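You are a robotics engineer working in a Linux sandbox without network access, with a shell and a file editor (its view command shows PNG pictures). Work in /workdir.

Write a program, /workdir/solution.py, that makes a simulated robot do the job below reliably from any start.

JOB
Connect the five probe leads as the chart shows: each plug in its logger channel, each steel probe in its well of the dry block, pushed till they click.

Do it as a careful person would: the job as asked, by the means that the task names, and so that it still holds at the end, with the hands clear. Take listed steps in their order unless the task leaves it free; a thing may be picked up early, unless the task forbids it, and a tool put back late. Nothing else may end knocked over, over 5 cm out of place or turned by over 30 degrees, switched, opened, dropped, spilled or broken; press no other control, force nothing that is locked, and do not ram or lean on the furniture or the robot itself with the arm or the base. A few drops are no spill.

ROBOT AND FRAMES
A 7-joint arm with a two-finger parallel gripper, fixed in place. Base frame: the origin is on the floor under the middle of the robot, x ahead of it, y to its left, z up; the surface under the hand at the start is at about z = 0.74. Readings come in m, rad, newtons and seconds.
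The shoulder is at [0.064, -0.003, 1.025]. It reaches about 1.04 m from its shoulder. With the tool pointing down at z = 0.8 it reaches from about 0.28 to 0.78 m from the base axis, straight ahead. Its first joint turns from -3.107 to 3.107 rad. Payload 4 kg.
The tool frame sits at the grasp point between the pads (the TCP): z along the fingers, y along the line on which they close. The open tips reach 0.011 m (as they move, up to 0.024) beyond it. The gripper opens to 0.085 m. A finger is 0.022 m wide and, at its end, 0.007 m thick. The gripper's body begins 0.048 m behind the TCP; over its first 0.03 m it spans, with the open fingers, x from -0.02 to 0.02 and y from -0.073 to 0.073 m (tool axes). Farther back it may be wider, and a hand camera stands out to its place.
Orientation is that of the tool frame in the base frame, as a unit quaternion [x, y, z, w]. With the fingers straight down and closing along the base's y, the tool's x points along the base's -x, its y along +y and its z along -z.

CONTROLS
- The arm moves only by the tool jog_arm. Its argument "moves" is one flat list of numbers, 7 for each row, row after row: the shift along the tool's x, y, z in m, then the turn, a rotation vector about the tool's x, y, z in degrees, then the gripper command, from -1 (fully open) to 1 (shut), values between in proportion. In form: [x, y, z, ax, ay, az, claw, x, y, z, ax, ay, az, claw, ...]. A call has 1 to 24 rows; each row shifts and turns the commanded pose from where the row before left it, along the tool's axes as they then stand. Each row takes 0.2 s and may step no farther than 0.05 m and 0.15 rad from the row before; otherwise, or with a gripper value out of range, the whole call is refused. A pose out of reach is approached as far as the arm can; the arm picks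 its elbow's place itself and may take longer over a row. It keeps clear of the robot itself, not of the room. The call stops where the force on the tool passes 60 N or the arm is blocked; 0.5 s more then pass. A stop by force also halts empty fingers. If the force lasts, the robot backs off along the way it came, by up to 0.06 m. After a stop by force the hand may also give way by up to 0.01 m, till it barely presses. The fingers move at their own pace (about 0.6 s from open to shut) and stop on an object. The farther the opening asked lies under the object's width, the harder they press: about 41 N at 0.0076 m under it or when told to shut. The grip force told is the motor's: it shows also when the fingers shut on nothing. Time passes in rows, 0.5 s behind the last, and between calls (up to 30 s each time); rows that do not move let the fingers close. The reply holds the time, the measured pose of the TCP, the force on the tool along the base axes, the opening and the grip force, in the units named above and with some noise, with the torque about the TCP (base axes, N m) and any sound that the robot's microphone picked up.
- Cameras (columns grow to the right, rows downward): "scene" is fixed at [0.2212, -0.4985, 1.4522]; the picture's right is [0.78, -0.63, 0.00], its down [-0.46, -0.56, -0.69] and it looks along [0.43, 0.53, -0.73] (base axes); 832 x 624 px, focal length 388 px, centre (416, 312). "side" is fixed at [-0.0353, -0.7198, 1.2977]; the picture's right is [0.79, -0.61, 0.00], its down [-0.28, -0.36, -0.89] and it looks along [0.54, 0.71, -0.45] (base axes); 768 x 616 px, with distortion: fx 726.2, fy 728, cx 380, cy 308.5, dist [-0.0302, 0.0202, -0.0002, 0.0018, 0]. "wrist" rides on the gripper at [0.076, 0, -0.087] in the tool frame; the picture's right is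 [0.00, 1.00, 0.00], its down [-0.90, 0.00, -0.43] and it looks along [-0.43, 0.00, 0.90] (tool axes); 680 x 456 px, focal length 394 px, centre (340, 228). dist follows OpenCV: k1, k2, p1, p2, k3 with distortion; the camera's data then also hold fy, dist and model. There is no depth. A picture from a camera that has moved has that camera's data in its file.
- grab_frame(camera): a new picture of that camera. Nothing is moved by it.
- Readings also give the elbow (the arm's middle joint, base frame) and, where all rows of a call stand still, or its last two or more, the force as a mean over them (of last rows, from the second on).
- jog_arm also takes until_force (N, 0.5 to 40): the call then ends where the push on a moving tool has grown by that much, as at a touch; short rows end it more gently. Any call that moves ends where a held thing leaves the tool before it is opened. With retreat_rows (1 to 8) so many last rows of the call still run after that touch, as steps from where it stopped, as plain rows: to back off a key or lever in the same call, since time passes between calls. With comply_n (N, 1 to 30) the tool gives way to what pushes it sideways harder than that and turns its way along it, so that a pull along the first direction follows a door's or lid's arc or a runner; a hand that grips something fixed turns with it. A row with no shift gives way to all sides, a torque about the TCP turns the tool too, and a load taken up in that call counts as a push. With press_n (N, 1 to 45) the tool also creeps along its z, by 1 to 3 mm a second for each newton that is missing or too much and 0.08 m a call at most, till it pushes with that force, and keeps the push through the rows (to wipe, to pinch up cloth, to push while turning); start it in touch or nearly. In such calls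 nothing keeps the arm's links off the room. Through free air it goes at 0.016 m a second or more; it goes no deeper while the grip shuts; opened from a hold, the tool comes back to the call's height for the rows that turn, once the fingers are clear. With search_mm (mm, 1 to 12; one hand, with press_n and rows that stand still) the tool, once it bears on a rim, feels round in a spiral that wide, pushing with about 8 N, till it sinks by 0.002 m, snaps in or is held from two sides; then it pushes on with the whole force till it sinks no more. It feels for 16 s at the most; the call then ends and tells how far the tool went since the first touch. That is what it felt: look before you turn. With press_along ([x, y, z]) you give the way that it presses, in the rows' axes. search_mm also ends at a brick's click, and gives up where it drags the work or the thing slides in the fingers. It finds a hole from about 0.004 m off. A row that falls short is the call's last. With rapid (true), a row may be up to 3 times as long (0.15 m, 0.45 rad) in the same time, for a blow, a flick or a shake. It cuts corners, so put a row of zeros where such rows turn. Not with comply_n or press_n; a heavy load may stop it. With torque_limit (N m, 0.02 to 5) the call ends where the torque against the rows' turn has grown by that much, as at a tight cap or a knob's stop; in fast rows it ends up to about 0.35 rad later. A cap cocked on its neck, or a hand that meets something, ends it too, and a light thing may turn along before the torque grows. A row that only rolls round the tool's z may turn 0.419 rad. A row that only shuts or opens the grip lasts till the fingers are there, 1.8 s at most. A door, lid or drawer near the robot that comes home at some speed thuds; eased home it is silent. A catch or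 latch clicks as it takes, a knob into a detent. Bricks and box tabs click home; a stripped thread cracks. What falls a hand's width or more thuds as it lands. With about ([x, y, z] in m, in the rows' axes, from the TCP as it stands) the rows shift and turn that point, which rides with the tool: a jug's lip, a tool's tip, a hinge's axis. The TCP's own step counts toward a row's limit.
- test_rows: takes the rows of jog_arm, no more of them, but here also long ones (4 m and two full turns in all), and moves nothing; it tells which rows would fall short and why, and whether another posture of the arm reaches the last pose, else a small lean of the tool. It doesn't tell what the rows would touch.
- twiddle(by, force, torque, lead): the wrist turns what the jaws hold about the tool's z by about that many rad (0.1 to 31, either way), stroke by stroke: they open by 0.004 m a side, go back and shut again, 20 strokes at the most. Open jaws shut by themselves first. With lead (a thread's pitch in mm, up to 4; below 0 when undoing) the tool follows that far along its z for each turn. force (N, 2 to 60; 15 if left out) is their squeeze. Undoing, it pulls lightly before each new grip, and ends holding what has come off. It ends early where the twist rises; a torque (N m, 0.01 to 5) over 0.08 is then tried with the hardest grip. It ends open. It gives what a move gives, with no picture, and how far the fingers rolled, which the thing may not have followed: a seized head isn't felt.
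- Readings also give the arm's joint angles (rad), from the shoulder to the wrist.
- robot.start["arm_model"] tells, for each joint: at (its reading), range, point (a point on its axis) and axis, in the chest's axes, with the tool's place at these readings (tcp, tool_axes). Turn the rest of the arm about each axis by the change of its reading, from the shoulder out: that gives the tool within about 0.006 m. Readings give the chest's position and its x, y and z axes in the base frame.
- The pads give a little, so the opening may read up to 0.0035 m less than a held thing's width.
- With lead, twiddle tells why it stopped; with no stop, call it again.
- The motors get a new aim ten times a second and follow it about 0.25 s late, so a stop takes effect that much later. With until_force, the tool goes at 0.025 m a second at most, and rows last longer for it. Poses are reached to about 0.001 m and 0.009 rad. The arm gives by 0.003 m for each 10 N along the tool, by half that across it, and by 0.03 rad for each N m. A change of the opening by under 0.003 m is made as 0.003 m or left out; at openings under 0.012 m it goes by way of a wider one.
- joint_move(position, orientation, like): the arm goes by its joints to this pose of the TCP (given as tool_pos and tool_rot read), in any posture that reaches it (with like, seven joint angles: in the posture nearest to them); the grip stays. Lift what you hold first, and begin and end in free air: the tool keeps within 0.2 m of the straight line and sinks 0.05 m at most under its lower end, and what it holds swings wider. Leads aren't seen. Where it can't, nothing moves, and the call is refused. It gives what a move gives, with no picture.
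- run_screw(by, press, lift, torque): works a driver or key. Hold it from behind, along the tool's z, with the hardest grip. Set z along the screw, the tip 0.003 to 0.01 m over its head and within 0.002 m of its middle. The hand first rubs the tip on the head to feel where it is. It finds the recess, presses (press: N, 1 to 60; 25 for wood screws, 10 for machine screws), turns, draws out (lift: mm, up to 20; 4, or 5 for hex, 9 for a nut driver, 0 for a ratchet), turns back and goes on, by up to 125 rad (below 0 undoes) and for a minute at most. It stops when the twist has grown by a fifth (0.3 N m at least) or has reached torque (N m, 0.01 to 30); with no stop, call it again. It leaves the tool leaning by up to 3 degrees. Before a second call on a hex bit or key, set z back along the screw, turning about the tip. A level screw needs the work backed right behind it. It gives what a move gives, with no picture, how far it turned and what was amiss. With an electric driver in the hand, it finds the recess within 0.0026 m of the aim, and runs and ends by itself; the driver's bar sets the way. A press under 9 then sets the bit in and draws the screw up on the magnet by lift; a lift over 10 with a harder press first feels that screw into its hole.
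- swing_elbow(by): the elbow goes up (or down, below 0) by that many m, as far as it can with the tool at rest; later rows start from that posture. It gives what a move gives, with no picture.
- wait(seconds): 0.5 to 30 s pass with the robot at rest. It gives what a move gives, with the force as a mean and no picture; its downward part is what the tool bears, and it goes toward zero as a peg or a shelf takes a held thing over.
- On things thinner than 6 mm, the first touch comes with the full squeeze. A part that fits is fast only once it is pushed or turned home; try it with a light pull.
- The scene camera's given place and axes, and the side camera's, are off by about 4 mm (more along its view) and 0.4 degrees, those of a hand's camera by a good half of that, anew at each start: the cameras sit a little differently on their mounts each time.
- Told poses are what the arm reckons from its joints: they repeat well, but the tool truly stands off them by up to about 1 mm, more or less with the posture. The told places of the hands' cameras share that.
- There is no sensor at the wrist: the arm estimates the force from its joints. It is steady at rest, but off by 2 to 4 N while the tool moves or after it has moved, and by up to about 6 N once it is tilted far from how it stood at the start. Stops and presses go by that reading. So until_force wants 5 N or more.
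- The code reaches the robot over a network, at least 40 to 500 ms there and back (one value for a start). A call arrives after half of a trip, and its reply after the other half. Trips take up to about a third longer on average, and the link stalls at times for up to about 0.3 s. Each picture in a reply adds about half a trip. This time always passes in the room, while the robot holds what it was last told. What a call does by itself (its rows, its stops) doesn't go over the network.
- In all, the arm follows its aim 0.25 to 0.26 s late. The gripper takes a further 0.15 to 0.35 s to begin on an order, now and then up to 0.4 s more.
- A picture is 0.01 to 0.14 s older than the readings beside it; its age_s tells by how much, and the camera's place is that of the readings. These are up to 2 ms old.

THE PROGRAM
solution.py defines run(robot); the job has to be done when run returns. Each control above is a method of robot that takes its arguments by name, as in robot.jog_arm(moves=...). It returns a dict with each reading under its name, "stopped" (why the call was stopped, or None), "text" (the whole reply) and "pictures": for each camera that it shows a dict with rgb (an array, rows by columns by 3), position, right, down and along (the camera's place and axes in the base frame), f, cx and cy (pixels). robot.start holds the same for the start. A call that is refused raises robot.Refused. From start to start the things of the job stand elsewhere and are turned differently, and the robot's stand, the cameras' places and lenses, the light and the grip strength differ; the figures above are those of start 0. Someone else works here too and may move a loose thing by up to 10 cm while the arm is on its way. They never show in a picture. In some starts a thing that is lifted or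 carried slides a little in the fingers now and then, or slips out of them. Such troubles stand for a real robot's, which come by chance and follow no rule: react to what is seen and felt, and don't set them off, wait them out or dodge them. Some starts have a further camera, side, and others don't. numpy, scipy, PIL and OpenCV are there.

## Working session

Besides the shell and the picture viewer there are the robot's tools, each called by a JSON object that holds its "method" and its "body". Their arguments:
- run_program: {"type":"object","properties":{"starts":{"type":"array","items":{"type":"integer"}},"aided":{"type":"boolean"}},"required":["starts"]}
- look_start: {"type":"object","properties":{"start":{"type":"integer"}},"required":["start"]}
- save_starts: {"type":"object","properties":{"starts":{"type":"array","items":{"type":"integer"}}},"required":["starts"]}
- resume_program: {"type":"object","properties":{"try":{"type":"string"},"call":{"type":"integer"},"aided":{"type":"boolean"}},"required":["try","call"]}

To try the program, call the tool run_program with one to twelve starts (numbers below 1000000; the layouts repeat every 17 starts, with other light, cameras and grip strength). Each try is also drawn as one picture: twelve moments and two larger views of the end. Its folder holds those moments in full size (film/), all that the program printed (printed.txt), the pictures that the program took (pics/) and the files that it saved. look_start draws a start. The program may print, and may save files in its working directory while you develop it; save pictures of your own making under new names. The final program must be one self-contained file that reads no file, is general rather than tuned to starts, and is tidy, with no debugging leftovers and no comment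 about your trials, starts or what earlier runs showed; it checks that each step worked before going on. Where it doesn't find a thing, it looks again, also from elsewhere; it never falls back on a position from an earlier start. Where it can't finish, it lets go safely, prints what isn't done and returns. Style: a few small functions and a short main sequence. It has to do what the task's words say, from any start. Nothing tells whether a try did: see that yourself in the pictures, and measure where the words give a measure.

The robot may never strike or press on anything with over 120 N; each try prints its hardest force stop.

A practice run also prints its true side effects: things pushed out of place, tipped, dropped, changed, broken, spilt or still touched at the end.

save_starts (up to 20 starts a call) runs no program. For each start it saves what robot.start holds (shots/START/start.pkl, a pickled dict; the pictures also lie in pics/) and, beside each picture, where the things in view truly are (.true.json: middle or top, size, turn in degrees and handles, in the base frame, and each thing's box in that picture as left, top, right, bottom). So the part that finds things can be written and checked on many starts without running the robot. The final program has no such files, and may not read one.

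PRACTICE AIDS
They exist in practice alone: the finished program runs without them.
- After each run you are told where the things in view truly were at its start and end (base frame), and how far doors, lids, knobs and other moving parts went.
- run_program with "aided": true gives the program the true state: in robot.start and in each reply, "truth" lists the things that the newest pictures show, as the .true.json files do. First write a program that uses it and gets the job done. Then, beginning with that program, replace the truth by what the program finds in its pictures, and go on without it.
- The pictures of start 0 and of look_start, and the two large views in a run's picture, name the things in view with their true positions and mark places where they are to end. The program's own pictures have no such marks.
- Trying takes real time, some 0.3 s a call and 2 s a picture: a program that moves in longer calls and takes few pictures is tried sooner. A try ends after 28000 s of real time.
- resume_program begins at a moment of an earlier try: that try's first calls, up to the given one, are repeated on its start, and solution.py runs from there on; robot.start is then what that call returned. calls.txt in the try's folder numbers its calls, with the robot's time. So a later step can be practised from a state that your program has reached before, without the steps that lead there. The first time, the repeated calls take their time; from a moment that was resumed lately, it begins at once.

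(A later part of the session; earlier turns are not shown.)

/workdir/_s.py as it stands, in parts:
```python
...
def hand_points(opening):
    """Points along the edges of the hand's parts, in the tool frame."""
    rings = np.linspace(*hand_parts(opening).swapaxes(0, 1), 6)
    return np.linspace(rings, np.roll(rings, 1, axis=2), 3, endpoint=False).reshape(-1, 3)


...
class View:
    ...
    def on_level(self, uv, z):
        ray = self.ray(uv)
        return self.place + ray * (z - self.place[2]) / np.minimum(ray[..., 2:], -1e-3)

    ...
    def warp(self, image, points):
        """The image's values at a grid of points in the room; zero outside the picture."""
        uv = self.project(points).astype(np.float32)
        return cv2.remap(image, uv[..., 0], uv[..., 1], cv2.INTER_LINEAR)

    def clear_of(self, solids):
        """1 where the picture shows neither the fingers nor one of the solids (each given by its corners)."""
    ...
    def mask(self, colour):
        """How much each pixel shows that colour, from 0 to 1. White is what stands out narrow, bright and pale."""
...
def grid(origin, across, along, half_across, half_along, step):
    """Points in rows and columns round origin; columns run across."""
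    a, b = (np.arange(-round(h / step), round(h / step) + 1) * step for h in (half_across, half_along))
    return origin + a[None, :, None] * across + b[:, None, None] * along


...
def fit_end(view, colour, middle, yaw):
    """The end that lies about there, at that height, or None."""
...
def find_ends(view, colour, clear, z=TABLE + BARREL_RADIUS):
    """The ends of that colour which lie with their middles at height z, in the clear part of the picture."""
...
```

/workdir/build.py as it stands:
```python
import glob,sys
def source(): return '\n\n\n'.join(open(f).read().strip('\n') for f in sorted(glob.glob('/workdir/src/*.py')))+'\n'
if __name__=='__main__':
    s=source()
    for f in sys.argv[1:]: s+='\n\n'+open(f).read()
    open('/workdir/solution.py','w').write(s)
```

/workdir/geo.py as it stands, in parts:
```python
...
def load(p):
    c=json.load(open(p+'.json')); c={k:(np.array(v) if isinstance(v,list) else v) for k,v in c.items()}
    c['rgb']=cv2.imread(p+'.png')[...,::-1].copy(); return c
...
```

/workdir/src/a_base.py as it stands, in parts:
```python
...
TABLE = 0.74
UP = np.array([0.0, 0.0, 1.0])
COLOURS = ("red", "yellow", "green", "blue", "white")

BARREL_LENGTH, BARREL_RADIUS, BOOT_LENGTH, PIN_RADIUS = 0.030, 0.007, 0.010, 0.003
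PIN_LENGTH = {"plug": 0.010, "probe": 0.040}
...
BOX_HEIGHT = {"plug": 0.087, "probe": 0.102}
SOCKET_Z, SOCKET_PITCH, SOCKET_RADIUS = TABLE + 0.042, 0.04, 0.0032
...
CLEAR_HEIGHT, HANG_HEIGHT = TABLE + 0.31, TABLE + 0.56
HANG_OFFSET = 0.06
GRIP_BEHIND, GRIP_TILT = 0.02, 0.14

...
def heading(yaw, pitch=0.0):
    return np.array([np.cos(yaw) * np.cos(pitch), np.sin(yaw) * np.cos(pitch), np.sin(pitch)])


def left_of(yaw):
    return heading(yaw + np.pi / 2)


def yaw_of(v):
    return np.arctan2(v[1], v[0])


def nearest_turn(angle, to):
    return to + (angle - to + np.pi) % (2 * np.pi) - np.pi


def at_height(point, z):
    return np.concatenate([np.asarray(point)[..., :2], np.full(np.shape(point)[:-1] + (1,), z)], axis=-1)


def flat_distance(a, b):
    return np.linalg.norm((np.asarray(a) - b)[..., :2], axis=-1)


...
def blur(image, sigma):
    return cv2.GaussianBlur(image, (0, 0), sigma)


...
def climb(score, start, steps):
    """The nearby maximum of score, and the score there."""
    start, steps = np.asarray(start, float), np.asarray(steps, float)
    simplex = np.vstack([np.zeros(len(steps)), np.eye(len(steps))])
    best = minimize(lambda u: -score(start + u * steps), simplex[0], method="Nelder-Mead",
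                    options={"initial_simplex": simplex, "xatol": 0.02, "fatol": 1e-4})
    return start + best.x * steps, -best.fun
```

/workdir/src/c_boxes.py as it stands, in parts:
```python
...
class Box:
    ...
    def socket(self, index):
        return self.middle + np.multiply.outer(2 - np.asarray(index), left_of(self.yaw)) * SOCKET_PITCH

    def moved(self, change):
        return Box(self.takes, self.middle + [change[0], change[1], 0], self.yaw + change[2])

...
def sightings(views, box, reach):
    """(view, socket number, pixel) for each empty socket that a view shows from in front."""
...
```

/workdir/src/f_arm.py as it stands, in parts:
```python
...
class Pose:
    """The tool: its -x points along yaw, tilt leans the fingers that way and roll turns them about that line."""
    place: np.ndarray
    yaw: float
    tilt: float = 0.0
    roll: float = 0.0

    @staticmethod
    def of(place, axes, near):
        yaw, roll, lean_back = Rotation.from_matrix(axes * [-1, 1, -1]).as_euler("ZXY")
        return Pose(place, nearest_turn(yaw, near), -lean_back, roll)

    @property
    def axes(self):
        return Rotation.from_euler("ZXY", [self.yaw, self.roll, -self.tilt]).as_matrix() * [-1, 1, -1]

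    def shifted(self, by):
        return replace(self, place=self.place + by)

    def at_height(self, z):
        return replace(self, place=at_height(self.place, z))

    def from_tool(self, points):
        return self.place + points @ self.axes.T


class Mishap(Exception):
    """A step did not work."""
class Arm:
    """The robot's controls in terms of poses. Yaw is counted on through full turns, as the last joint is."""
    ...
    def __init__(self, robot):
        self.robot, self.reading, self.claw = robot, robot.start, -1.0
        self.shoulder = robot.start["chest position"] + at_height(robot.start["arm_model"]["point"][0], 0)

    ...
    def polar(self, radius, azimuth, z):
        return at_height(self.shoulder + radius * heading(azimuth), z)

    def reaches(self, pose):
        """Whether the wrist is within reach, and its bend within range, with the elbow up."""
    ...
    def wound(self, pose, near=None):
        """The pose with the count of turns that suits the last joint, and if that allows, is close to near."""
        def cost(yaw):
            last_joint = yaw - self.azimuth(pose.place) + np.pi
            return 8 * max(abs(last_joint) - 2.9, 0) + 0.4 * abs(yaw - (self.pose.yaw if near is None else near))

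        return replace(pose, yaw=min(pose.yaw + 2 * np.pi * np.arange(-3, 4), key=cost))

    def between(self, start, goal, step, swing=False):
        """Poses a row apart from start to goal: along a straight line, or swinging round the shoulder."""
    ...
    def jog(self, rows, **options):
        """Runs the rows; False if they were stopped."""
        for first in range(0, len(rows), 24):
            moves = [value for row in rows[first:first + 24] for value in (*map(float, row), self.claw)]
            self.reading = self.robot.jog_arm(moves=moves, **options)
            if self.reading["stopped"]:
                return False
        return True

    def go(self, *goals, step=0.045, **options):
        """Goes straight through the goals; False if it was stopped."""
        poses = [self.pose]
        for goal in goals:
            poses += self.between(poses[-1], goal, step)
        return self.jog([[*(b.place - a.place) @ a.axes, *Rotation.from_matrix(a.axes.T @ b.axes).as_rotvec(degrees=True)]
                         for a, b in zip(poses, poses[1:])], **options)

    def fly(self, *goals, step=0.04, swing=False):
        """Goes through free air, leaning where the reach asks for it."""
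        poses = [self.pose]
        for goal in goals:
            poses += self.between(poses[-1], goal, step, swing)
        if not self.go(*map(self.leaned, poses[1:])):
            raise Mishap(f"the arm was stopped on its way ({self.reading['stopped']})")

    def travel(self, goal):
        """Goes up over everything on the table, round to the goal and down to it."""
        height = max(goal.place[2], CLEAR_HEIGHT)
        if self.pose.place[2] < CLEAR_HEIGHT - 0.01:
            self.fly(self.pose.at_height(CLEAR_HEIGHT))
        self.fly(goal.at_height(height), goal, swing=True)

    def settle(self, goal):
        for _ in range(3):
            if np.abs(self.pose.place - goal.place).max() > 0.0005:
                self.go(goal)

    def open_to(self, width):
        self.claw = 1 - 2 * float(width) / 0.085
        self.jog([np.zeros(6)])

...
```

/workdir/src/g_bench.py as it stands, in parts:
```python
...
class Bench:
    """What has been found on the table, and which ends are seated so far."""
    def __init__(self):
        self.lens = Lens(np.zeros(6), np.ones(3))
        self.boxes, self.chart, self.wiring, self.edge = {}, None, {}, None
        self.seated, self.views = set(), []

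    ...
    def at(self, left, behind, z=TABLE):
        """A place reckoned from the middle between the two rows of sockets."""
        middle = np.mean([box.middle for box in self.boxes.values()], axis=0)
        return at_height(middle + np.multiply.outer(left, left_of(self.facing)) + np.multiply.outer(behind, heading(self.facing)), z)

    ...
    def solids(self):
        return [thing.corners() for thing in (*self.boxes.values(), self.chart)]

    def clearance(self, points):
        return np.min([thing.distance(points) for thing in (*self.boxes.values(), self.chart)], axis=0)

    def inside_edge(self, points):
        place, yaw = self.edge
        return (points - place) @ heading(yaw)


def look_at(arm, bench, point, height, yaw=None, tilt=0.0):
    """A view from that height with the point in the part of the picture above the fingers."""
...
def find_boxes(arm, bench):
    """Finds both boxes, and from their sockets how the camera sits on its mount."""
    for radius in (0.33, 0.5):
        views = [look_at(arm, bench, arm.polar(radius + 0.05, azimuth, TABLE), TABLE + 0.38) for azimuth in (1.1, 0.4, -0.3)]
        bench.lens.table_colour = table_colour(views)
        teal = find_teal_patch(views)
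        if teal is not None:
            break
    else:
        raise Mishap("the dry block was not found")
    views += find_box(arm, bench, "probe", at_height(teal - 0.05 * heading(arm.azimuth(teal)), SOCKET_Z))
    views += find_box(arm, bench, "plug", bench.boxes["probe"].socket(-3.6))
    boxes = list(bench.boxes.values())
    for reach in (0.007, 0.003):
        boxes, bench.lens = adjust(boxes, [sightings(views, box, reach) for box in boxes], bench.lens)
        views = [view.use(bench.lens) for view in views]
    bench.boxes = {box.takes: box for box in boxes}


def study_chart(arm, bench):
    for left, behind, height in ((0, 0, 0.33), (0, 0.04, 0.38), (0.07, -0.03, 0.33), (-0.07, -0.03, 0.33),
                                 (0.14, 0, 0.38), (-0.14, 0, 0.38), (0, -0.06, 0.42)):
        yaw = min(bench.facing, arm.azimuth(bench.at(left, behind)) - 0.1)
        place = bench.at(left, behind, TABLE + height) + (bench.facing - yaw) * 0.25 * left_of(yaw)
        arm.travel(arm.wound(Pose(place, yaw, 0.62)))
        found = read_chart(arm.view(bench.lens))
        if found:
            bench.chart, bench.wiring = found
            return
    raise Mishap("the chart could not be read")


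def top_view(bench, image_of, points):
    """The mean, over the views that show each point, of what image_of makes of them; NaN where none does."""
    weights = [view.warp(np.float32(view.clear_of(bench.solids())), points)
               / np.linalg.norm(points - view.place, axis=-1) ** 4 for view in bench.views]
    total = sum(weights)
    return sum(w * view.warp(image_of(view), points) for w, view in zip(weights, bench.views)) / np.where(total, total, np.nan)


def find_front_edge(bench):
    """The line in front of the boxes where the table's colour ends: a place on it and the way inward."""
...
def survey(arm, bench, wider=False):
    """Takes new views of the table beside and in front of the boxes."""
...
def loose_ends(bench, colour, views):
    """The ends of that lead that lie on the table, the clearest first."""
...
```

View /workdir/v/topA.png

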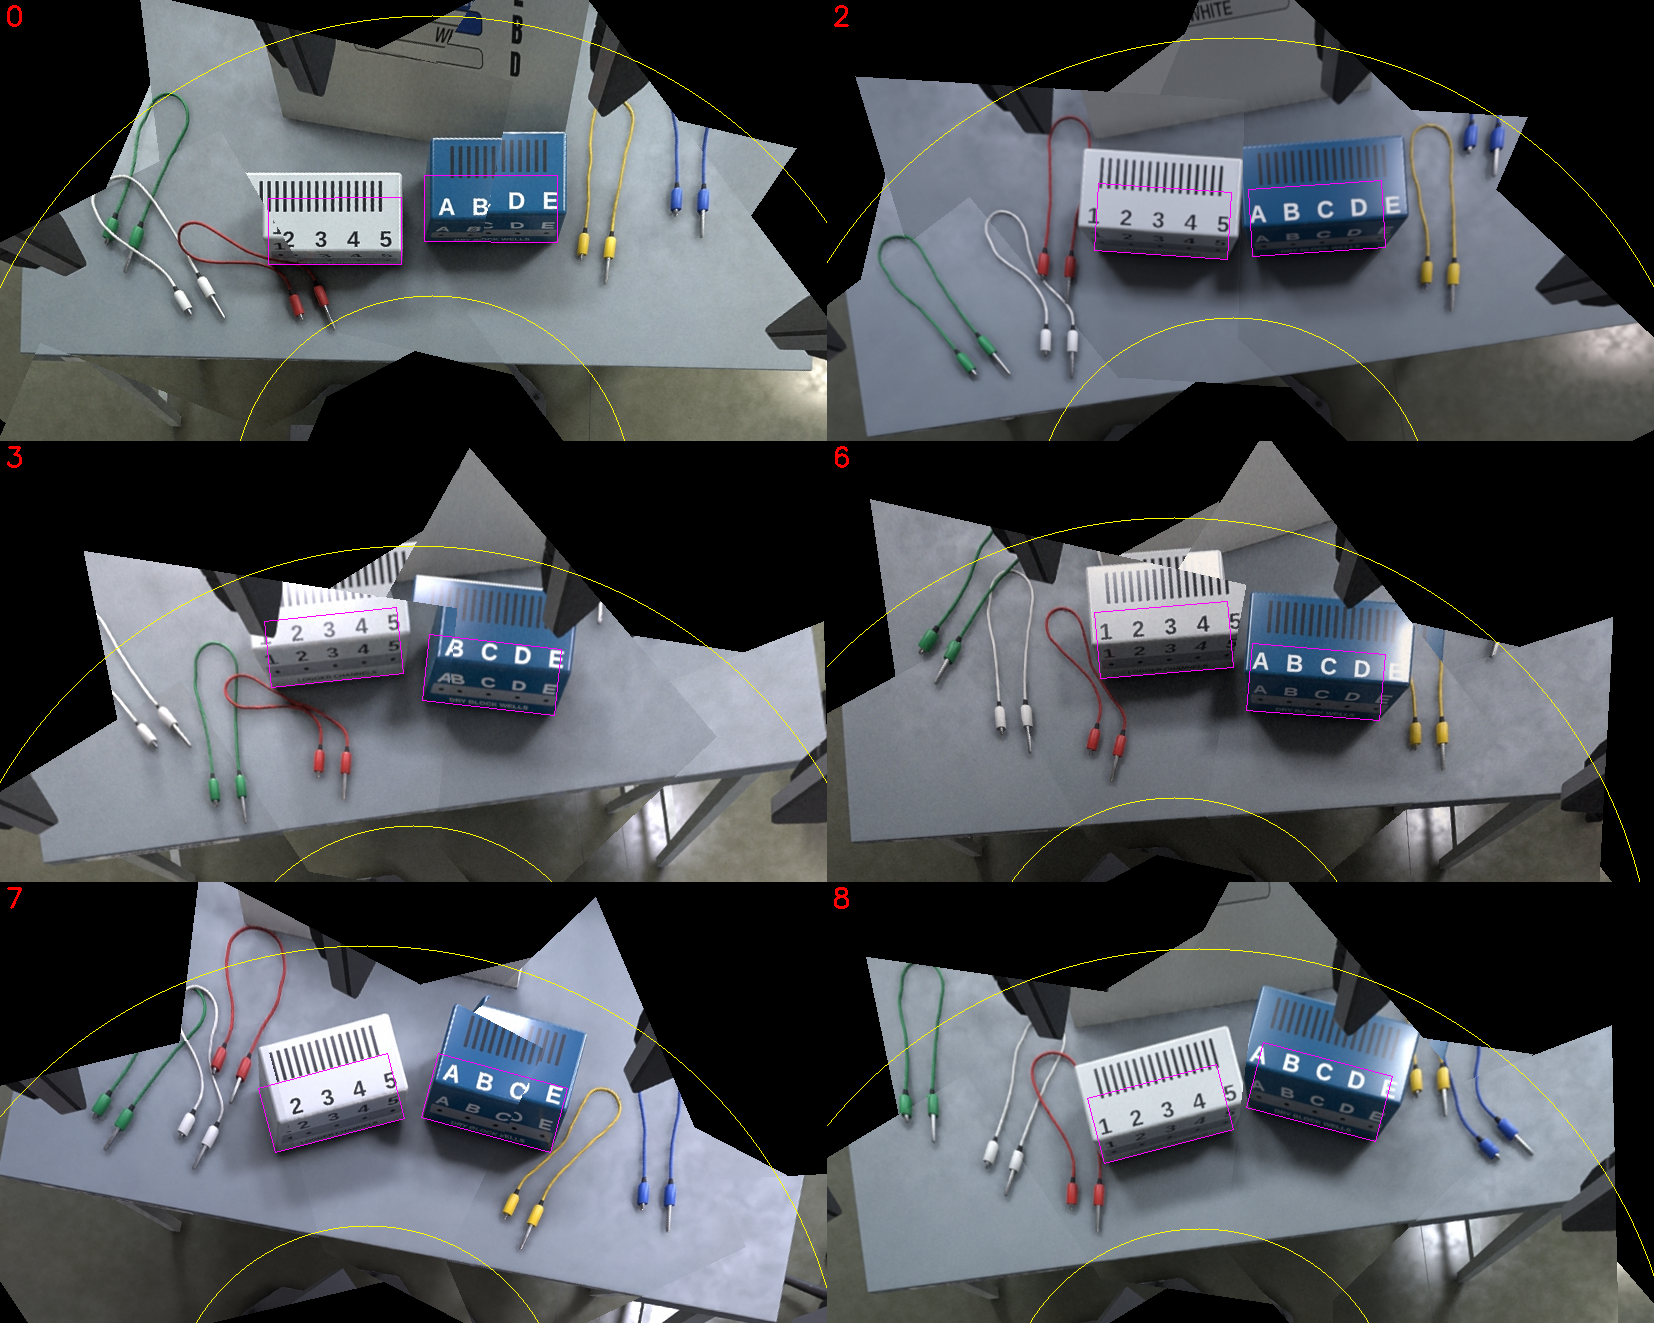

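View /workdir/v/topB.png

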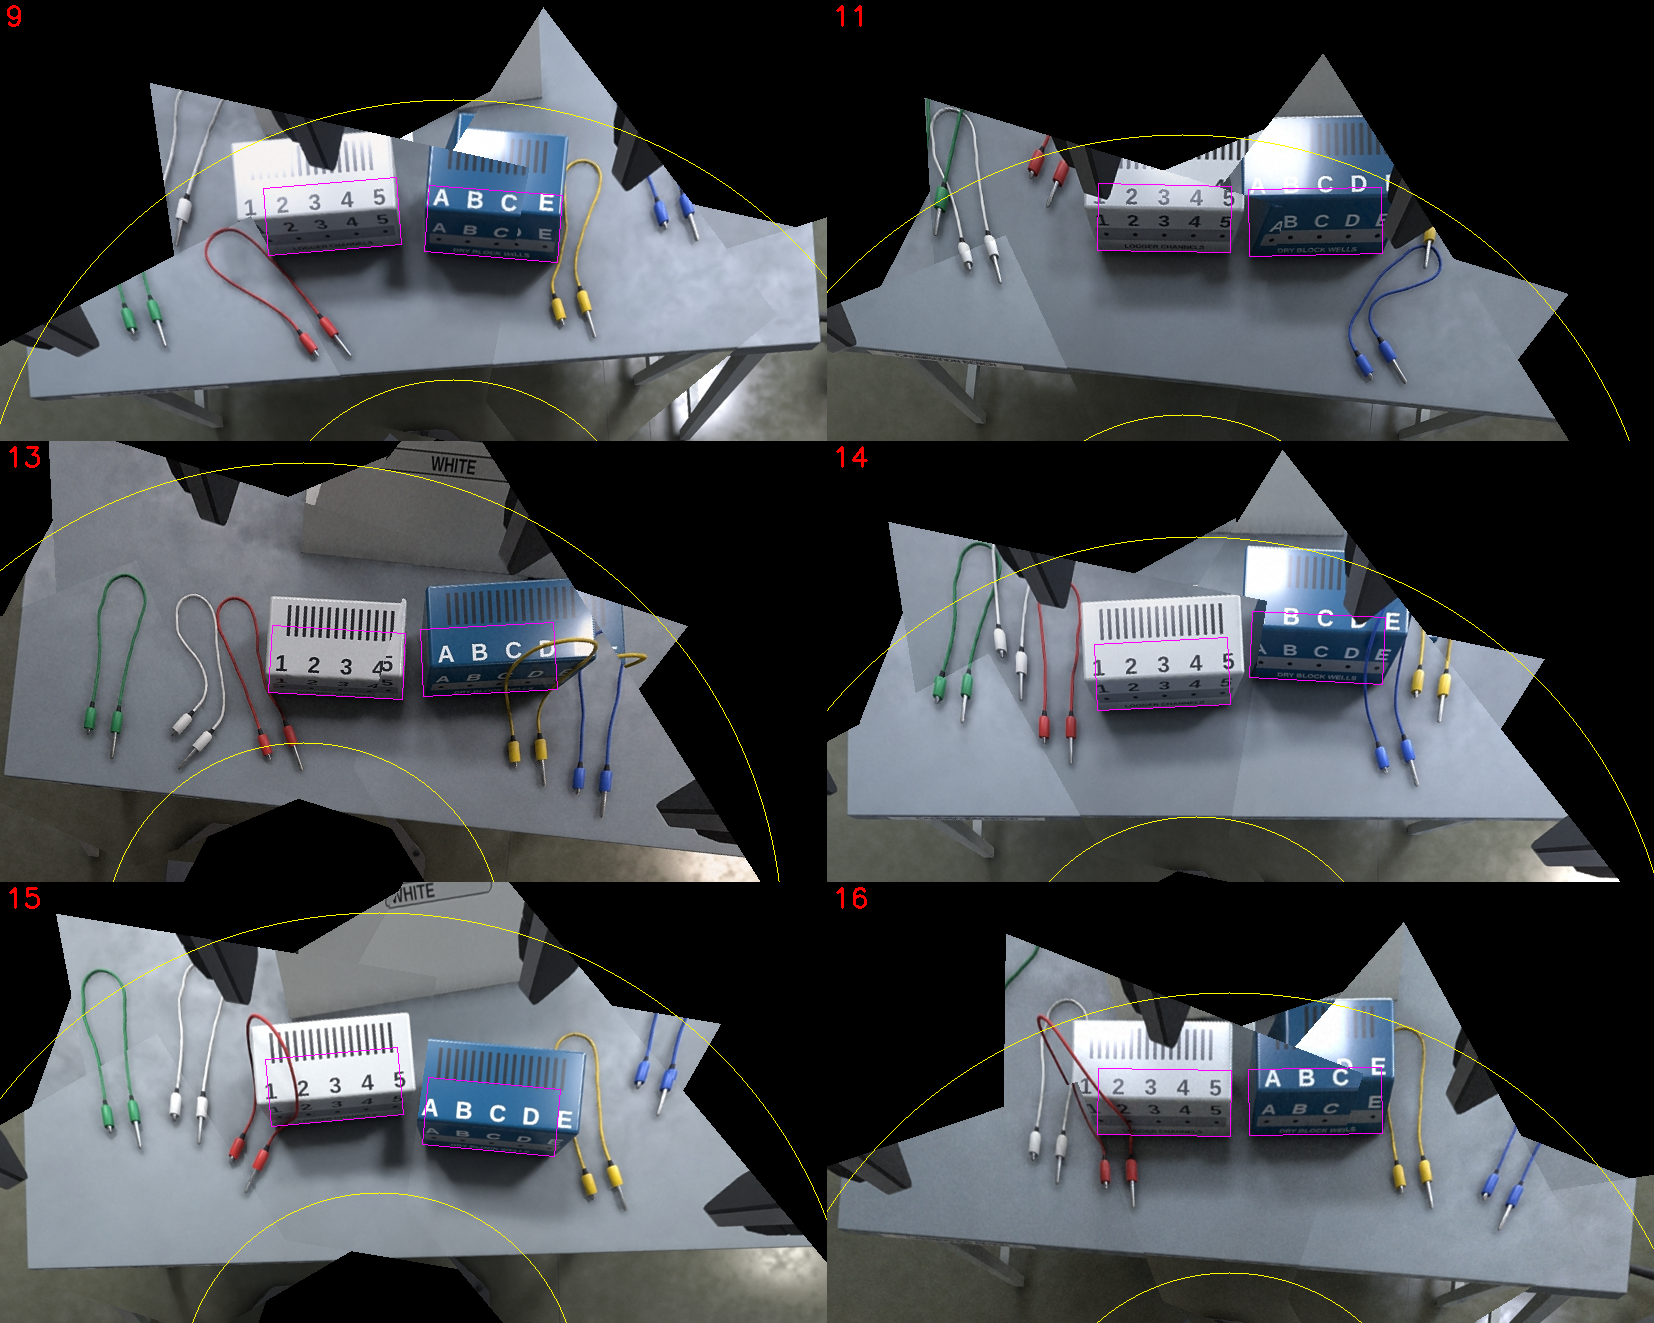

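```bash
cd /workdir && python3 - <<'E'
import re
p='src/a_base.py'; s=open(p).read()
s=s.replace("GRIP_BEHIND, GRIP_TILT = 0.02, 0.14","GRIP_BEHIND, GRIP_TILT, GRIP_OPENING = 0.02, 0.14, 0.026")
s=s.replace('''COLOURS = ("red", "yellow", "green", "blue", "white")''','''COLOURS = ("red", "yellow", "green", "blue", "white")
OTHER = {"plug": "probe", "probe": "plug"}''')
open(p,'w').write(s)

p='src/c_boxes.py'; s=open(p).read()
s+='''

def top_pattern(view, box, margin=0.0):
    """The fine print and edges of a box's top as the view shows them, at a pixel a millimetre."""
    middle = at_height(box.middle + heading(box.yaw) * 0.04, TABLE + BOX_HEIGHT[box.takes])
    points = grid(middle, left_of(box.yaw), heading(box.yaw), 0.098 + margin, 0.038 + margin, 0.001)
    grey, clear = view.warp(view.grey, points), cv2.erode(view.warp(view.clear_of([]), points), np.ones((9, 9)))
    detail = blur(grey, 1) - blur(grey, 3)
    return detail / np.sqrt(blur(detail ** 2, 6) + 9) * clear


def follow_box(view, box, pattern):
    """Where the box with that pattern on its top now stands, or None."""
    def best_shift(turn):
        turned = box.moved([0, 0, turn])
        match = cv2.matchTemplate(top_pattern(view, turned, 0.13), pattern, cv2.TM_CCORR)
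        along, across = (np.array(np.unravel_index(match.argmax(), match.shape)) - 130) * 0.001
        return match.max(), [*(along * heading(turned.yaw) + across * left_of(turned.yaw))[:2], turn]

    def likeness(change):
        seen = top_pattern(view, box.moved(change))
        return np.sum(seen * pattern) / np.sqrt(np.sum(seen ** 2) * np.sum(pattern ** 2) + 1)

    start = np.zeros(3) if likeness(np.zeros(3)) > 0.8 else max(map(best_shift, np.arange(-0.6, 0.6, 0.025)))[1]
    change, score = climb(likeness, start, [0.001, 0.001, 0.01])
    return box.moved(change) if score > 0.5 else None
'''
open(p,'w').write(s)

p='src/f_arm.py'; s=open(p).read()
s=s.replace('''    def settle(self, goal):''','''    def take_stance(self):
        """Brings the arm into the posture that all later moves start from: elbow up, hand high."""
        self.fly(self.pose.at_height(max(self.pose.place[2], TABLE + 0.38)))
        azimuth = self.azimuth(self.pose.place)
        pose = Pose(self.polar(0.33, azimuth, TABLE + 0.38), azimuth - 0.4)
        self.reading = self.robot.joint_move(position=pose.place.tolist(), like=[azimuth, 0.1, 0, 1.7, 0, 1.3, 2.7],
                                             orientation=Rotation.from_matrix(pose.axes).as_quat().tolist())

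    def settle(self, goal):''')
s=s.replace('''        self.robot, self.reading, self.claw = robot, robot.start, -1.0
''','''        self.robot, self.reading, self.claw, self.snaps = robot, robot.start, -1.0, 0
''')
s=s.replace('''            if self.reading["stopped"]:
                return False
''','''            self.snaps += "snap" in str(self.reading.get("heard"))
            if self.reading["stopped"]:
                return False
''')
open(p,'w').write(s)

p='src/g_bench.py'; s=open(p).read()
s=s.replace('''    @property
    def yaw(self):
        return yaw_of(self.boxes["plug"].middle - self.boxes["probe"].middle) - np.pi / 2

''','')
s=s.replace("self.seated, self.views = set(), []","self.patterns, self.seated, self.views = {}, set(), []")
s=s.replace('''    bench.boxes = {box.takes: box for box in boxes}
''','''    bench.boxes = {box.takes: box for box in boxes}
    bench.patterns = {box.takes: top_pattern(look_over(arm, bench, box), box) for box in boxes}


def look_over(arm, bench, box, height=TABLE + 0.25):
    """A view of a box's top and of what is seated in it."""
    return look_at(arm, bench, box.middle, height, min(box.yaw, arm.azimuth(box.middle) - 0.3))


def check_box(arm, bench, takes):
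    """Notes where a box stands now; returns a near view of it."""
    for height in (0.25, 0.4, 0.25, 0.45, 0.25):
        view = look_over(arm, bench, bench.boxes[takes], TABLE + height)
        box = follow_box(view, bench.boxes[takes], bench.patterns[takes])
        if box:
            near = height < 0.3 and flat_distance(box.middle, bench.boxes[takes].middle) < 0.02
            bench.boxes[takes] = box
            if near:
                return view
    raise Mishap(f"the box for the {takes}s was lost from sight")
''')
open(p,'w').write(s)
E
cat > src/h_grasp.py <<'E'
# ---------------------------------------------------------------- taking hold

@dataclass
class Grasp:
    """A way to take an end. It is direct if the end, held so, can go into its socket."""
    end: End
    pose: Pose
    direct: bool
    cost: float


@dataclass
class Hold:
    """An end in the fingers: the front of its barrel in the tool frame, and the tool's pose as it was taken."""
    colour: str
    kind: str
    front: np.ndarray
    taken: Pose
    direct: bool

    def pose_for(self, front, yaw):
        """The tool's pose that holds the barrel level, with its front at that place and its pin along yaw."""
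        pose = Pose(np.zeros(3), yaw, self.taken.tilt)
        return replace(pose, place=front - pose.axes @ self.front)


def grip_pose(end, turn, tilt, roll):
    """The fingers astride the barrel with their tips just above the table, and how far along them the barrel lies."""
    pose = Pose(np.zeros(3), end.yaw + turn, tilt, roll)
    point = end.middle - heading(end.yaw) * (GRIP_BEHIND - BARREL_LENGTH / 2)
    depth = (point[2] - TABLE - 0.001 + pose.from_tool(hand_points(GRIP_OPENING))[:, 2].min()) / pose.axes[2, 2]
    return replace(pose, place=point - depth * pose.axes[:, 2]), depth


def plan_grasp(arm, bench, end):
    """The best way to take the end, or None."""
    hand, found = hand_points(GRIP_OPENING), []
    for turn, tilt, roll in product((0, np.pi), (GRIP_TILT, 0.25, 0.36, 0.48, 0, -0.15, -0.3, -0.45),
                                    (0, 0.08, -0.08, 0.16, -0.16, 0.25, -0.25)):
        pose, depth = grip_pose(end, turn, tilt, roll)
        room = bench.clearance(pose.from_tool(hand)).min()
        if room > 0.003 and depth < 0.026 and arm.reaches(pose) and flat_distance(pose.place, arm.shoulder) > 0.18:
            direct = turn == 0 and tilt >= GRIP_TILT and depth < 0.0225
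            cost = 3 * (not direct) + 300 * abs(depth - 0.0195) + 100 * max(0.01 - room, 0)
            found.append(Grasp(end, arm.wound(pose, arm.azimuth(pose.place) - np.pi), direct, cost))
    return min(found, key=lambda grasp: grasp.cost, default=None)


def clutter(view, colour):
    """How much each pixel shows a lead of another colour."""
    return np.max([view.mask(c) for c in COLOURS if c != colour], axis=0)


def crowding(bench, end):
    """How much of other leads lies on the end or where the fingers come down."""
    points = grid(end.middle, left_of(end.yaw), heading(end.yaw), 0.022, 0.025, 0.001)
    return np.nan_to_num(top_view(bench, lambda view: clutter(view, end.colour), points)).mean()


def look_closely(arm, bench, grasp):
    """The grasp planned anew from a view of the end from just above."""
    for _ in range(3):
        arm.travel(grasp.pose.shifted(0.11 * UP))
        view = arm.view(bench.lens)
        ends = find_ends(view, grasp.end.colour, view.clear_of(bench.solids()))
        end = min(ends, key=lambda e: flat_distance(e.middle, grasp.end.middle), default=None)
        if end is None or flat_distance(end.middle, grasp.end.middle) > 0.02:
            raise Mishap(f"an end of the {grasp.end.colour} lead is not where it was seen")
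        before, grasp = grasp, plan_grasp(arm, bench, replace(end, long_pin=grasp.end.long_pin + end.long_pin * 3))
        if grasp is None:
            raise Mishap(f"an end of the {end.colour} lead is out of the fingers' reach")
        if heading(grasp.pose.yaw) @ heading(before.pose.yaw) > 0.95:
            return replace(grasp, pose=replace(grasp.pose, yaw=nearest_turn(grasp.pose.yaw, before.pose.yaw)))
    raise Mishap(f"the views of the {grasp.end.colour} lead do not agree")


def kind_of(bench, end):
    for kind in OTHER:
        if (end.colour, kind) in bench.seated:
            return OTHER[kind]
    return "probe" if np.median(end.long_pin or [0]) > 0.03 else "plug"


def check_held(arm):
    if abs(arm.opening - 2 * BARREL_RADIUS) > 0.002:
        raise Mishap("the fingers do not hold a barrel")


def pick_up(arm, bench, grasp):
    arm.open_to(GRIP_OPENING)
    grasp = look_closely(arm, bench, grasp)
    end, goal = grasp.end, grasp.pose
    arm.fly(goal.shifted(0.1 * UP))
    if arm.go(goal.shifted(0.016 * UP), step=0.01, until_force=9):
        arm.settle(goal.shifted(0.016 * UP))
        arm.go(goal, step=0.004, until_force=7)
    if arm.pose.place[2] > goal.place[2] + 0.003:
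        raise Mishap(f"the fingers met something above the {end.colour} lead")
    arm.open_to(0)
    check_held(arm)
    taken = arm.pose
    front = (end.middle + heading(end.yaw) * BARREL_LENGTH / 2 - taken.place) @ taken.axes * [1, 0, 1]
    arm.go(taken.shifted(0.02 * UP), step=0.007)
    return Hold(end.colour, kind_of(bench, end), front, taken, grasp.direct)
E
cat > src/i_carry.py <<'E'
# ---------------------------------------------------------------- carrying

def free_spots(arm, bench, colour):
    """Places on the table in front of the boxes, and for each how bad it is for an end of that lead to lie there."""
    points = grid(bench.at(0, -0.05), left_of(bench.facing), heading(bench.facing), 0.5, 0.2, 0.002)
    others = blur(np.nan_to_num(top_view(bench, lambda view: clutter(view, colour), points), nan=0.2), 12)[::5, ::5]
    points = points[::5, ::5]
    radius = flat_distance(points, arm.shoulder)
    behind = np.max([(points - box.middle) @ heading(box.yaw) for box in bench.boxes.values()], axis=0)
    cost = (10 * others + 40 * np.maximum(0.08 - bench.inside_edge(points), 0)
            + 40 * np.maximum(0.09 - bench.clearance(points + 0.05 * UP), 0) + 10 * np.maximum(behind + 0.02, 0)
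            + 20 * np.maximum(radius - 0.58, 0) + 20 * np.maximum(0.3 - radius, 0))
    return points.reshape(-1, 3), cost.ravel()


def landing_spot(arm, bench, hold):
    """Where to lay the free end: clear of other things, and well within the cable's length of the socket."""
    points, cost = free_spots(arm, bench, hold.colour)
    span = flat_distance(points, bench.socket(hold.colour, hold.kind))
    return points[np.argmin(cost + 40 * np.maximum(span - 0.33, 0) + 10 * np.maximum(0.22 - span, 0))]


def aiming_pose(arm, bench, hold):
    """Above and in front of the socket, from where the camera sees the whole row."""
    box = bench.boxes[hold.kind]
    pose = hold.pose_for(bench.socket(hold.colour, hold.kind) - 0.04 * heading(box.yaw) + 0.115 * UP, box.yaw)
    return arm.wound(pose)


def carry_hanging(arm, bench, hold, free_end, goal):
    """Lifts the whole lead off the table and lays its free end down on the way to the goal."""
    def over(point, yaw):
        return Pose(at_height(point + HANG_OFFSET * heading(yaw), HANG_HEIGHT), yaw, hold.taken.tilt)

    def at_ease(yaw, point):
        return np.clip(yaw, arm.azimuth(point) - 2 * np.pi + 0.45, arm.azimuth(point) - 0.45)

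    spot = landing_spot(arm, bench, hold)
    arm.fly(arm.pose.shifted(0.15 * UP), over(free_end, at_ease(hold.taken.yaw, free_end)), step=0.03)
    check_held(arm)
    hanging = over(spot, at_ease(goal.yaw, spot))
    arm.fly(hanging, step=0.02, swing=True)
    arm.jog([np.zeros(6)] * 8)
    check_held(arm)
    arm.fly(hanging.shifted(-0.1 * UP), step=0.015)
    arm.fly(goal, step=0.025)


def carry_tethered(arm, anchor, goal):
    """Goes to the goal in an arch over the lead's seated end, which keeps the cable slack and off the other leads."""
    def raised(pose):
        rise = np.sqrt(max(0.32 ** 2 - flat_distance(pose.place, anchor) ** 2, 0))
        return pose.at_height(max(anchor[2] + min(rise, 0.27), goal.place[2]))

    arm.fly(*map(raised, [arm.pose, *arm.between(arm.pose, goal, 0.03)]), goal, step=0.03)


def set_down(arm, bench, hold):
    """Lays the held end on the table at a free place nearby, where it can be taken again."""
    points, cost = free_spots(arm, bench, hold.colour)
    cost += 4 * flat_distance(points, arm.pose.place)
    if (hold.colour, OTHER[hold.kind]) in bench.seated:
        cost += 40 * np.maximum(flat_distance(points, bench.socket(hold.colour, OTHER[hold.kind])) - 0.32, 0)
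    goal = replace(hold.taken, place=at_height(points[cost.argmin()], hold.taken.place[2] + 0.002))
    goal = arm.wound(replace(goal, yaw=arm.pose.yaw))
    height = max(arm.pose.place[2], TABLE + 0.16)
    arm.fly(arm.pose.at_height(height), goal.at_height(height), goal.shifted(0.1 * UP), step=0.03)
    arm.go(goal, step=0.01, until_force=8)
    arm.open_to(GRIP_OPENING)
E
cat > src/j_seat.py <<'E'
# ---------------------------------------------------------------- pushing an end home

def aim(arm, bench, hold):
    """The socket's place as the camera sees it from the aiming pose."""
    box, index = bench.boxes[hold.kind], bench.wiring[hold.colour, hold.kind]
    views = [arm.view(bench.lens)]
    start = arm.pose
    for side in (0.025, -0.025, None):
        seen = [s for s in sightings(views, box, 0.004) if (hold.kind, s[1]) not in
                {(kind, bench.wiring[colour, kind]) for colour, kind in bench.seated}]
        if len(seen) > 1 or index in [number for _, number, _ in seen]:
            shifts = [view.on_level(pixel, SOCKET_Z) - box.socket(number) for view, number, pixel in seen]
            return box.socket(index) + np.median(shifts, axis=0)
        if side:
            arm.fly(start.shifted(side * left_of(box.yaw)))
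            views.append(arm.view(bench.lens))
    raise Mishap(f"the socket for the {hold.colour} {hold.kind} does not show where it was")


def enter(arm, home, length):
    """Brings the pin's tip into the socket, feeling for it if the tip meets the rim."""
    way = heading(home.yaw)
    arm.settle(home.shifted(-(length + 0.006) * way))
    arm.go(home.shifted((0.005 - length) * way), step=0.002, until_force=6)
    if (arm.pose.place - home.place) @ way + length < 0.003:
        arm.jog([np.zeros(6)] * 2, press_n=8, search_mm=4, press_along=(way @ arm.pose.axes).tolist())
    if (arm.pose.place - home.place) @ way + length < 0.002:
        raise Mishap("the pin did not find its socket")


def push_home(arm, home):
    """Pushes on in short steps till the catch is heard."""
    way, snaps = heading(home.yaw), arm.snaps
    for _ in range(30):
        gap = (home.place - arm.pose.place) @ way
        if arm.snaps > snaps:
            return
        if gap < -0.008 or -arm.force @ way > 48:
            break
        arm.jog([[*(0.003 * way @ arm.pose.axes), 0, 0, 0]] + [np.zeros(6)] * 2)
    raise Mishap("no click was heard")


def seat(arm, bench, hold):
    """From the aiming pose: pushes the held end into its socket and lets go."""
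    check_held(arm)
    yaw, length = nearest_turn(bench.boxes[hold.kind].yaw, arm.pose.yaw), PIN_LENGTH[hold.kind]
    home = hold.pose_for(aim(arm, bench, hold), yaw)
    ready = home.shifted(-(length + 0.014) * heading(yaw))
    arm.fly(ready.at_height(arm.pose.place[2]))
    try:
        if not arm.go(ready, step=0.01, until_force=9):
            raise Mishap("something is in the way in front of the socket")
        check_held(arm)
        enter(arm, home, length)
        push_home(arm, home)
    except Mishap:
        arm.go(arm.pose.shifted(heading(yaw) * ((ready.place - arm.pose.place) @ heading(yaw))), step=0.005)
        raise
    arm.go(arm.pose)
    arm.open_to(GRIP_OPENING)
    arm.fly(arm.pose.shifted(-0.003 * heading(yaw)), arm.pose.shifted(0.1 * UP - 0.008 * heading(yaw)), step=0.02)


def seating_gap(bench, view, colour, kind):
    """How far the barrel stands off its socket; None if no barrel shows there."""
    yaw = bench.boxes[kind].yaw
    middle = bench.socket(colour, kind) - heading(yaw) * BARREL_LENGTH / 2
    end = fit_end(view, colour, middle, yaw)
    return end and (middle - end.middle) @ heading(yaw)
E
cat > src/k_main.py <<'E'
# ---------------------------------------------------------------- the job

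def choose(arm, bench, failures):
    """The end to take next, and where the other end of its lead lies; None if no end can be taken."""
    options = []
    for colour in COLOURS:
        missing = sum((colour, kind) not in bench.seated for kind in OTHER)
        ends = loose_ends(bench, colour, bench.views)[:missing] if missing else []
        for end, other in zip(ends, ends[::-1]):
            grasp = plan_grasp(arm, bench, end)
            if grasp:
                cost = (grasp.cost + 30 * crowding(bench, end) + 2 * failures[colour] - 5 * (missing == 1)
                        + 2 * (len(ends) < missing) + 3 * bench.clearance(end.middle))
                options.append((cost, grasp, other.middle))
    return min(options, key=lambda option: option[0])[1:] if options else None


def connect(arm, bench, grasp, free_end):
    """Takes an end and seats it, or lays it where it can be taken better."""
    hold = pick_up(arm, bench, grasp)
    try:
        if not hold.direct:
            return set_down(arm, bench, hold)
        if (hold.colour, OTHER[hold.kind]) in bench.seated:
            carry_tethered(arm, bench.socket(hold.colour, OTHER[hold.kind]), aiming_pose(arm, bench, hold))
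        else:
            carry_hanging(arm, bench, hold, free_end, aiming_pose(arm, bench, hold))
        seat(arm, bench, hold)
    except Mishap:
        if 0.003 < arm.opening < 0.02:
            set_down(arm, bench, hold)
        raise
    bench.seated.add((hold.colour, hold.kind))
    seating_gap(bench, check_box(arm, bench, hold.kind), hold.colour, hold.kind)


def connect_all(arm, bench):
    failures = dict.fromkeys(COLOURS, 0)
    for _ in range(20):
        if len(bench.seated) == len(bench.wiring):
            return
        choice = choose(arm, bench, failures)
        if choice is None:
            survey(arm, bench, wider=True)
            choice = choose(arm, bench, failures)
        if choice is None:
            raise Mishap("no further end could be found and taken")
        try:
            connect(arm, bench, *choice)
        except Mishap as mishap:
            print(f"Trying again: {mishap}.")
            failures[choice[0].end.colour] += 1
            arm.open_to(GRIP_OPENING)
            for kind in OTHER:
                check_box(arm, bench, kind)
        survey(arm, bench)


def run(robot):
    arm, bench = Arm(robot), Bench()
    try:
        arm.take_stance()
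        find_boxes(arm, bench)
        study_chart(arm, bench)
        survey(arm, bench)
        bench.edge = find_front_edge(bench)
        connect_all(arm, bench)
    except (Mishap, robot.Refused) as mishap:
        print(f"Stopped: {mishap}.")
    arm.go(arm.pose.at_height(CLEAR_HEIGHT))
    left = [f"{colour} {kind}" for colour in COLOURS for kind in OTHER if (colour, kind) not in bench.seated]
    print(f"Not connected: {', '.join(left)}." if left else "All five leads are connected.")
E
grep -n "heard" -r runs/014_start4/printed.txt runs/013_start4/printed.txt | head -3; head -c 1500 runs/013_start4/calls.txt; ls runs/013_start4
```

```text
runs/014_start4/printed.txt:26:22 115.1 d [ 2.7 -0.9 -0.6] ang [ 0.2 -0.9 -0.1] F [-15.7   0.3   1.6] M [-0.02  0.28  0.05] ['heard: snap']
1 1.7 s jog_arm
2 5.5 s joint_move
3 6.5 s jog_arm
4 6.8 s grab_frame
5 9.6 s jog_arm
6 9.9 s grab_frame
7 10.4 s grab_frame
8 12.4 s jog_arm
9 12.8 s grab_frame
10 15.1 s jog_arm
11 15.4 s grab_frame
12 18.4 s jog_arm
13 18.7 s grab_frame
14 20.7 s jog_arm
15 21.0 s grab_frame
16 21.8 s grab_frame
17 23.4 s jog_arm
18 29.0 s jog_arm
19 31.1 s jog_arm
20 32.6 s jog_arm
21 34.2 s jog_arm
22 36.0 s jog_arm
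23 37.5 s jog_arm
24 37.8 s grab_frame
25 40.0 s jog_arm
26 41.4 s jog_arm
27 41.7 s grab_frame
28 43.9 s jog_arm
29 45.3 s jog_arm
30 45.7 s grab_frame
31 47.7 s jog_arm
32 49.1 s jog_arm
33 49.4 s grab_frame
34 51.8 s jog_arm
35 53.2 s jog_arm
36 53.6 s grab_frame
37 59.1 s jog_arm
38 59.4 s grab_frame
39 62.4 s jog_arm
40 62.7 s grab_frame
41 65.1 s jog_arm
42 65.4 s grab_frame
43 67.5 s jog_arm
44 67.9 s grab_frame
45 70.1 s jog_arm
46 70.4 s grab_frame
47 72.8 s jog_arm
48 74.9 s jog_arm
49 75.9 s jog_arm
50 77.0 s jog_arm
51 78.0 s jog_arm
52 79.0 s jog_arm
53 80.7 s jog_arm
54 82.5 s jog_arm
55 84.8 s jog_arm
56 87.0 s jog_arm
57 88.1 s jog_arm
58 89.1 s jog_arm
59 90.8 s jog_arm
60 92.6 s jog_arm
61 94.8 s jog_arm
62 97.1 s jog_arm
63 98.1 s jog_arm
64 99.1 s jog_arm
65 100.9 s jog_arm
66 102.6 s jog_arm
67 103.8 s jog_arm
68 104.8 s jog_arm
69 105.8 s jog_arm
70 106.8 s jog_arm
71 107.9 s jog_arm
72 109.7 s jog_arm
73 111.7 s jog_arm
74 114.0 s jog_arm
75 116.2 s jog_arm
76 117.3 s jog_arm
77 118.9 s jog_arm
78 120.7 s jog_arm
79 123.0 s jog_arm
80 125.2 s jog_arm
81calls.txt
film
film.png
pics
printed.txt
solution.py
```

```bash
cd /workdir && cat > dbg.py <<'E'
np.set_printoptions(precision=4,suppress=True,linewidth=220)
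import pickle,time as _time,traceback,base64
STD=('time','tool_pos','tool_rot','wrist_force','moment','opening','finger_force','joint angles','elbow',"joints allow a turn about the tool's z of",'chest position','chest axes','mean force')
LOG=open('log.txt','w'); G={'calls':0,'pics':0,'depth':0,'t':0,'truth':{},'verbose':None}; VIEWS=[]
def log(*a):
    print(f"{G['calls']:4d} {G['t']:6.1f} "+' '*G['depth']+' '.join(str(x) for x in a),file=LOG,flush=True)
class Spy:
    def __init__(s,r): s.r=r; s.start=r.start; s.Refused=r.Refused
    def __getattr__(s,n):
        f=getattr(s.r,n)
        def g(**k):
            r=f(**k); G['calls']+=1; G['t']=r.get('time',G['t'])
            for t in r.get('truth') or []: G['truth'][t['name']]=t
            if n=='grab_frame': G['pics']+=1
            else:
                extra=[x[:150] for x in r['text'].split('\n') if x.split(':')[0] not in STD]
                if G['verbose'] is not None:
                    S=G['verbose']; A=np.array([heading(S.yaw),left_of(S.yaw),UP])
                    log('.',(A@(np.array(r['tool_pos'])-S.place)*1000).round(1),'F',(A@r['wrist_force']).round(1),'M',(A@r['moment']).round(2),'op',r['opening'],{a:b for a,b in k.items() if a not in('moves','press_along')},extra)
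                elif extra: log('.',n,r['tool_pos'],r['wrist_force'],extra)
                q=r['joint angles']
                if abs(q[2])>0.8 and abs(q[2]-G.get('q3',0))>0.3: log('. SWIVEL',q,r['tool_pos'])
                G['q3']=q[2]
            return r
        return g
def short(x):
    if isinstance(x,Pose): return f"P({x.place} y{x.yaw:.2f} t{x.tilt:.2f} r{x.roll:.2f})"
    if isinstance(x,End): return f"E({x.colour} {x.middle[:2]} y{x.yaw:.2f} q{x.quality:.0f} pin{np.round(x.long_pin,3)})"
    if isinstance(x,Grasp): return f"G({short(x.end)} {short(x.pose)} direct={x.direct} c{x.cost:.2f})"
    if isinstance(x,Hold): return f"H({x.colour} {x.kind} {x.front})"
    if isinstance(x,Box): return f"B({x.takes} {x.middle[:2]} {np.degrees(x.yaw):.2f})"
    if isinstance(x,(Arm,Bench,View)): return ''
    if isinstance(x,(list,tuple)): return '['+' '.join(short(y) for y in x)+']'
    if isinstance(x,np.ndarray) and x.size>12: return 'arr'
    if isinstance(x,float): return f'{x:.4f}'
    return str(x)
def wrap(name,before=None,after=None,quiet=False):
    if name not in globals(): return
    f=globals()[name]
    def g(*a,**k):
        if not quiet: log(name,short(a)[:260])
        G['depth']+=1
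        try:
            if before: before(*a,**k)
            r=f(*a,**k)
            if after: after(r,*a,**k)
        except Mishap as m:
            log('!!',name,m); raise
        finally:
            G['depth']-=1
            if name in('enter','push_home'): G['verbose']=None
        if r is not None and short(r).strip('[] '): log(name,'->',short(r)[:400])
        return r
    globals()[name]=g
_view=Arm.view
def view(self,lens):
    v=_view(self,lens); v.n=G['pics']; log('view',G['pics'],short(self.pose),'q3,7',self.reading['joint angles'][2],self.reading['joint angles'][6])
    VIEWS.append(dict(n=G['pics'],call=G['calls'],opening=self.opening,stack=[f.name for f in traceback.extract_stack() if f.name not in('g','view')][-4:],truth=dict(G['truth'])))
    pickle.dump(VIEWS,open('views.pkl','wb')); return v
Arm.view=view
def scene(arm,tag):
    if SCENES: arm.robot.grab_frame(camera='scene'); log('scene',G['pics'],tag)
def dump(arm,bench):
    st=dict(lens=bench.lens.__dict__,boxes={k:b.__dict__ for k,b in bench.boxes.items()},chart=bench.chart and bench.chart.__dict__,wiring=bench.wiring,edge=bench.edge,seated=bench.seated,patterns=bench.patterns,shoulder=arm.shoulder,claw=arm.claw,views=[v.n for v in bench.views])
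    pickle.dump(st,open(f"state_{G['calls']:04d}.pkl",'wb'))
def true_end(name):
    t=G['truth'].get(name)
    if t:
        y=np.radians(t['yaw']-90); return np.array(t['centre'])+heading(y)*(0.015 if 'plug' in name else 0.0),y
def cmp_hold(arm,hold):
    t=true_end(f'{hold.colour} {hold.kind}')
    if t: P=arm.pose; log('TRUE front-est (tool mm)',(((t[0]-P.place)@P.axes-hold.front)*1000).round(1),'dyaw',np.degrees(nearest_turn(t[1]-P.yaw,0)).round(1))
def set_verbose(arm,home,*a): G['verbose']=home
def before_enter(arm,home,*a):
    arm.view(G['bench'].lens); cmp_hold(arm,G['hold']); G['verbose']=home
def after_pick(hold,arm,bench,*a):
    G['hold']=hold; G['bench']=bench; arm.view(bench.lens); cmp_hold(arm,hold)
SCENES=True
for n in('find_box','study_chart','survey','look_closely','carry_hanging','carry_tethered','set_down','aim','check_box'): wrap(n)
for n in('follow_box','read_chart','find_front_edge','loose_ends','landing_spot','find_socket_row'): wrap(n,quiet=True)
wrap('find_boxes',after=lambda r,arm,bench:log(short(list(bench.boxes.values())),bench.lens))
wrap('seating_gap',after=lambda r,b,v,c,k:(print(c,k,'gap',r and round(r*1000,1),'t',G['t'],'call',G['calls']),log('gap',r)))
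wrap('choose',before=lambda arm,bench,*a:dump(arm,bench))
wrap('pick_up',after=after_pick)
wrap('seat',before=lambda arm,*a:scene(arm,'seat'))
wrap('enter',before=before_enter); wrap('push_home',before=set_verbose)
wrap('connect')
_run=run
def run(robot):
    t0=_time.time()
    try: _run(Spy(robot))
    except Exception: log(traceback.format_exc()); print(traceback.format_exc()[-600:])
    print('calls',G['calls'],'pics',G['pics'],'t',G['t'],'real',round(_time.time()-t0),'cpu',round(_time.process_time()))
E
python3 build.py dbg.py && python3 -c "
import ast;ast.parse(open('solution.py').read())" && python3 -m pyflakes solution.py 2>/dev/null; python3 - <<'E'
import pickle
d=pickle.load(open('/workdir/shots/4/start.pkl','rb')); print(d.keys()); print(d['chest position'],type(d['chest position']),d['arm_model'].keys() if isinstance(d['arm_model'],dict) else type(d['arm_model'])); print(d['arm_model'])
E
```

```text
dict_keys(['stopped', 'text', 'time', 'tool_pos', 'tool_rot', 'wrist_force', 'moment', 'opening', 'finger_force', 'joint angles', 'elbow', 'chest position', 'chest axes', 'pictures', 'arm_model'])
[-0.0, 0.0001, 1.0246] <class 'list'> dict_keys(['at', 'range', 'point', 'axis', 'slides', 'tcp', 'tool_axes'])
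{'at': [-0.44907, 0.44157, -1.08664, 1.61373, 0.40212, 1.32924, 2.44451], 'range': [[-3.05433, 3.05433], [-2.19911, 2.19911], [-3.05433, 3.05433], [0.03491, 2.53073], [-3.05433, 3.05433], [-2.04204, 2.04204], [-3.05433, 3.05433]], 'point': [[0.06, 0.0, -0.1284], [0.0577, -0.0048, 0.0], [0.1359, -0.0496, 0.1902], [0.2136, -0.0838, 0.3828], [0.3658, 0.0507, 0.3357], [0.4447, 0.1168, 0.3105], [0.445, 0.1168, 0.1431]], 'axis': [[0.0, 0.0, 1.0], [0.4342, 0.9008, 0.0], [-0.385, 0.1856, -0.9041], [-0.5187, 0.7667, 0.3783], [-0.7461, -0.622, 0.2376], [-0.6407, 0.7678, -0.002], [-0.0025, 0.0005, 1.0]], 'slides': [False, False, False, False, False, False, False], 'tcp': [0.4454, 0.1167, 0.001], 'tool_axes': [[-1.0, 0.0017, -0.0025], [0.0017, 1.0, -0.0005], [0.0025, -0.0005, -1.0]]}
```

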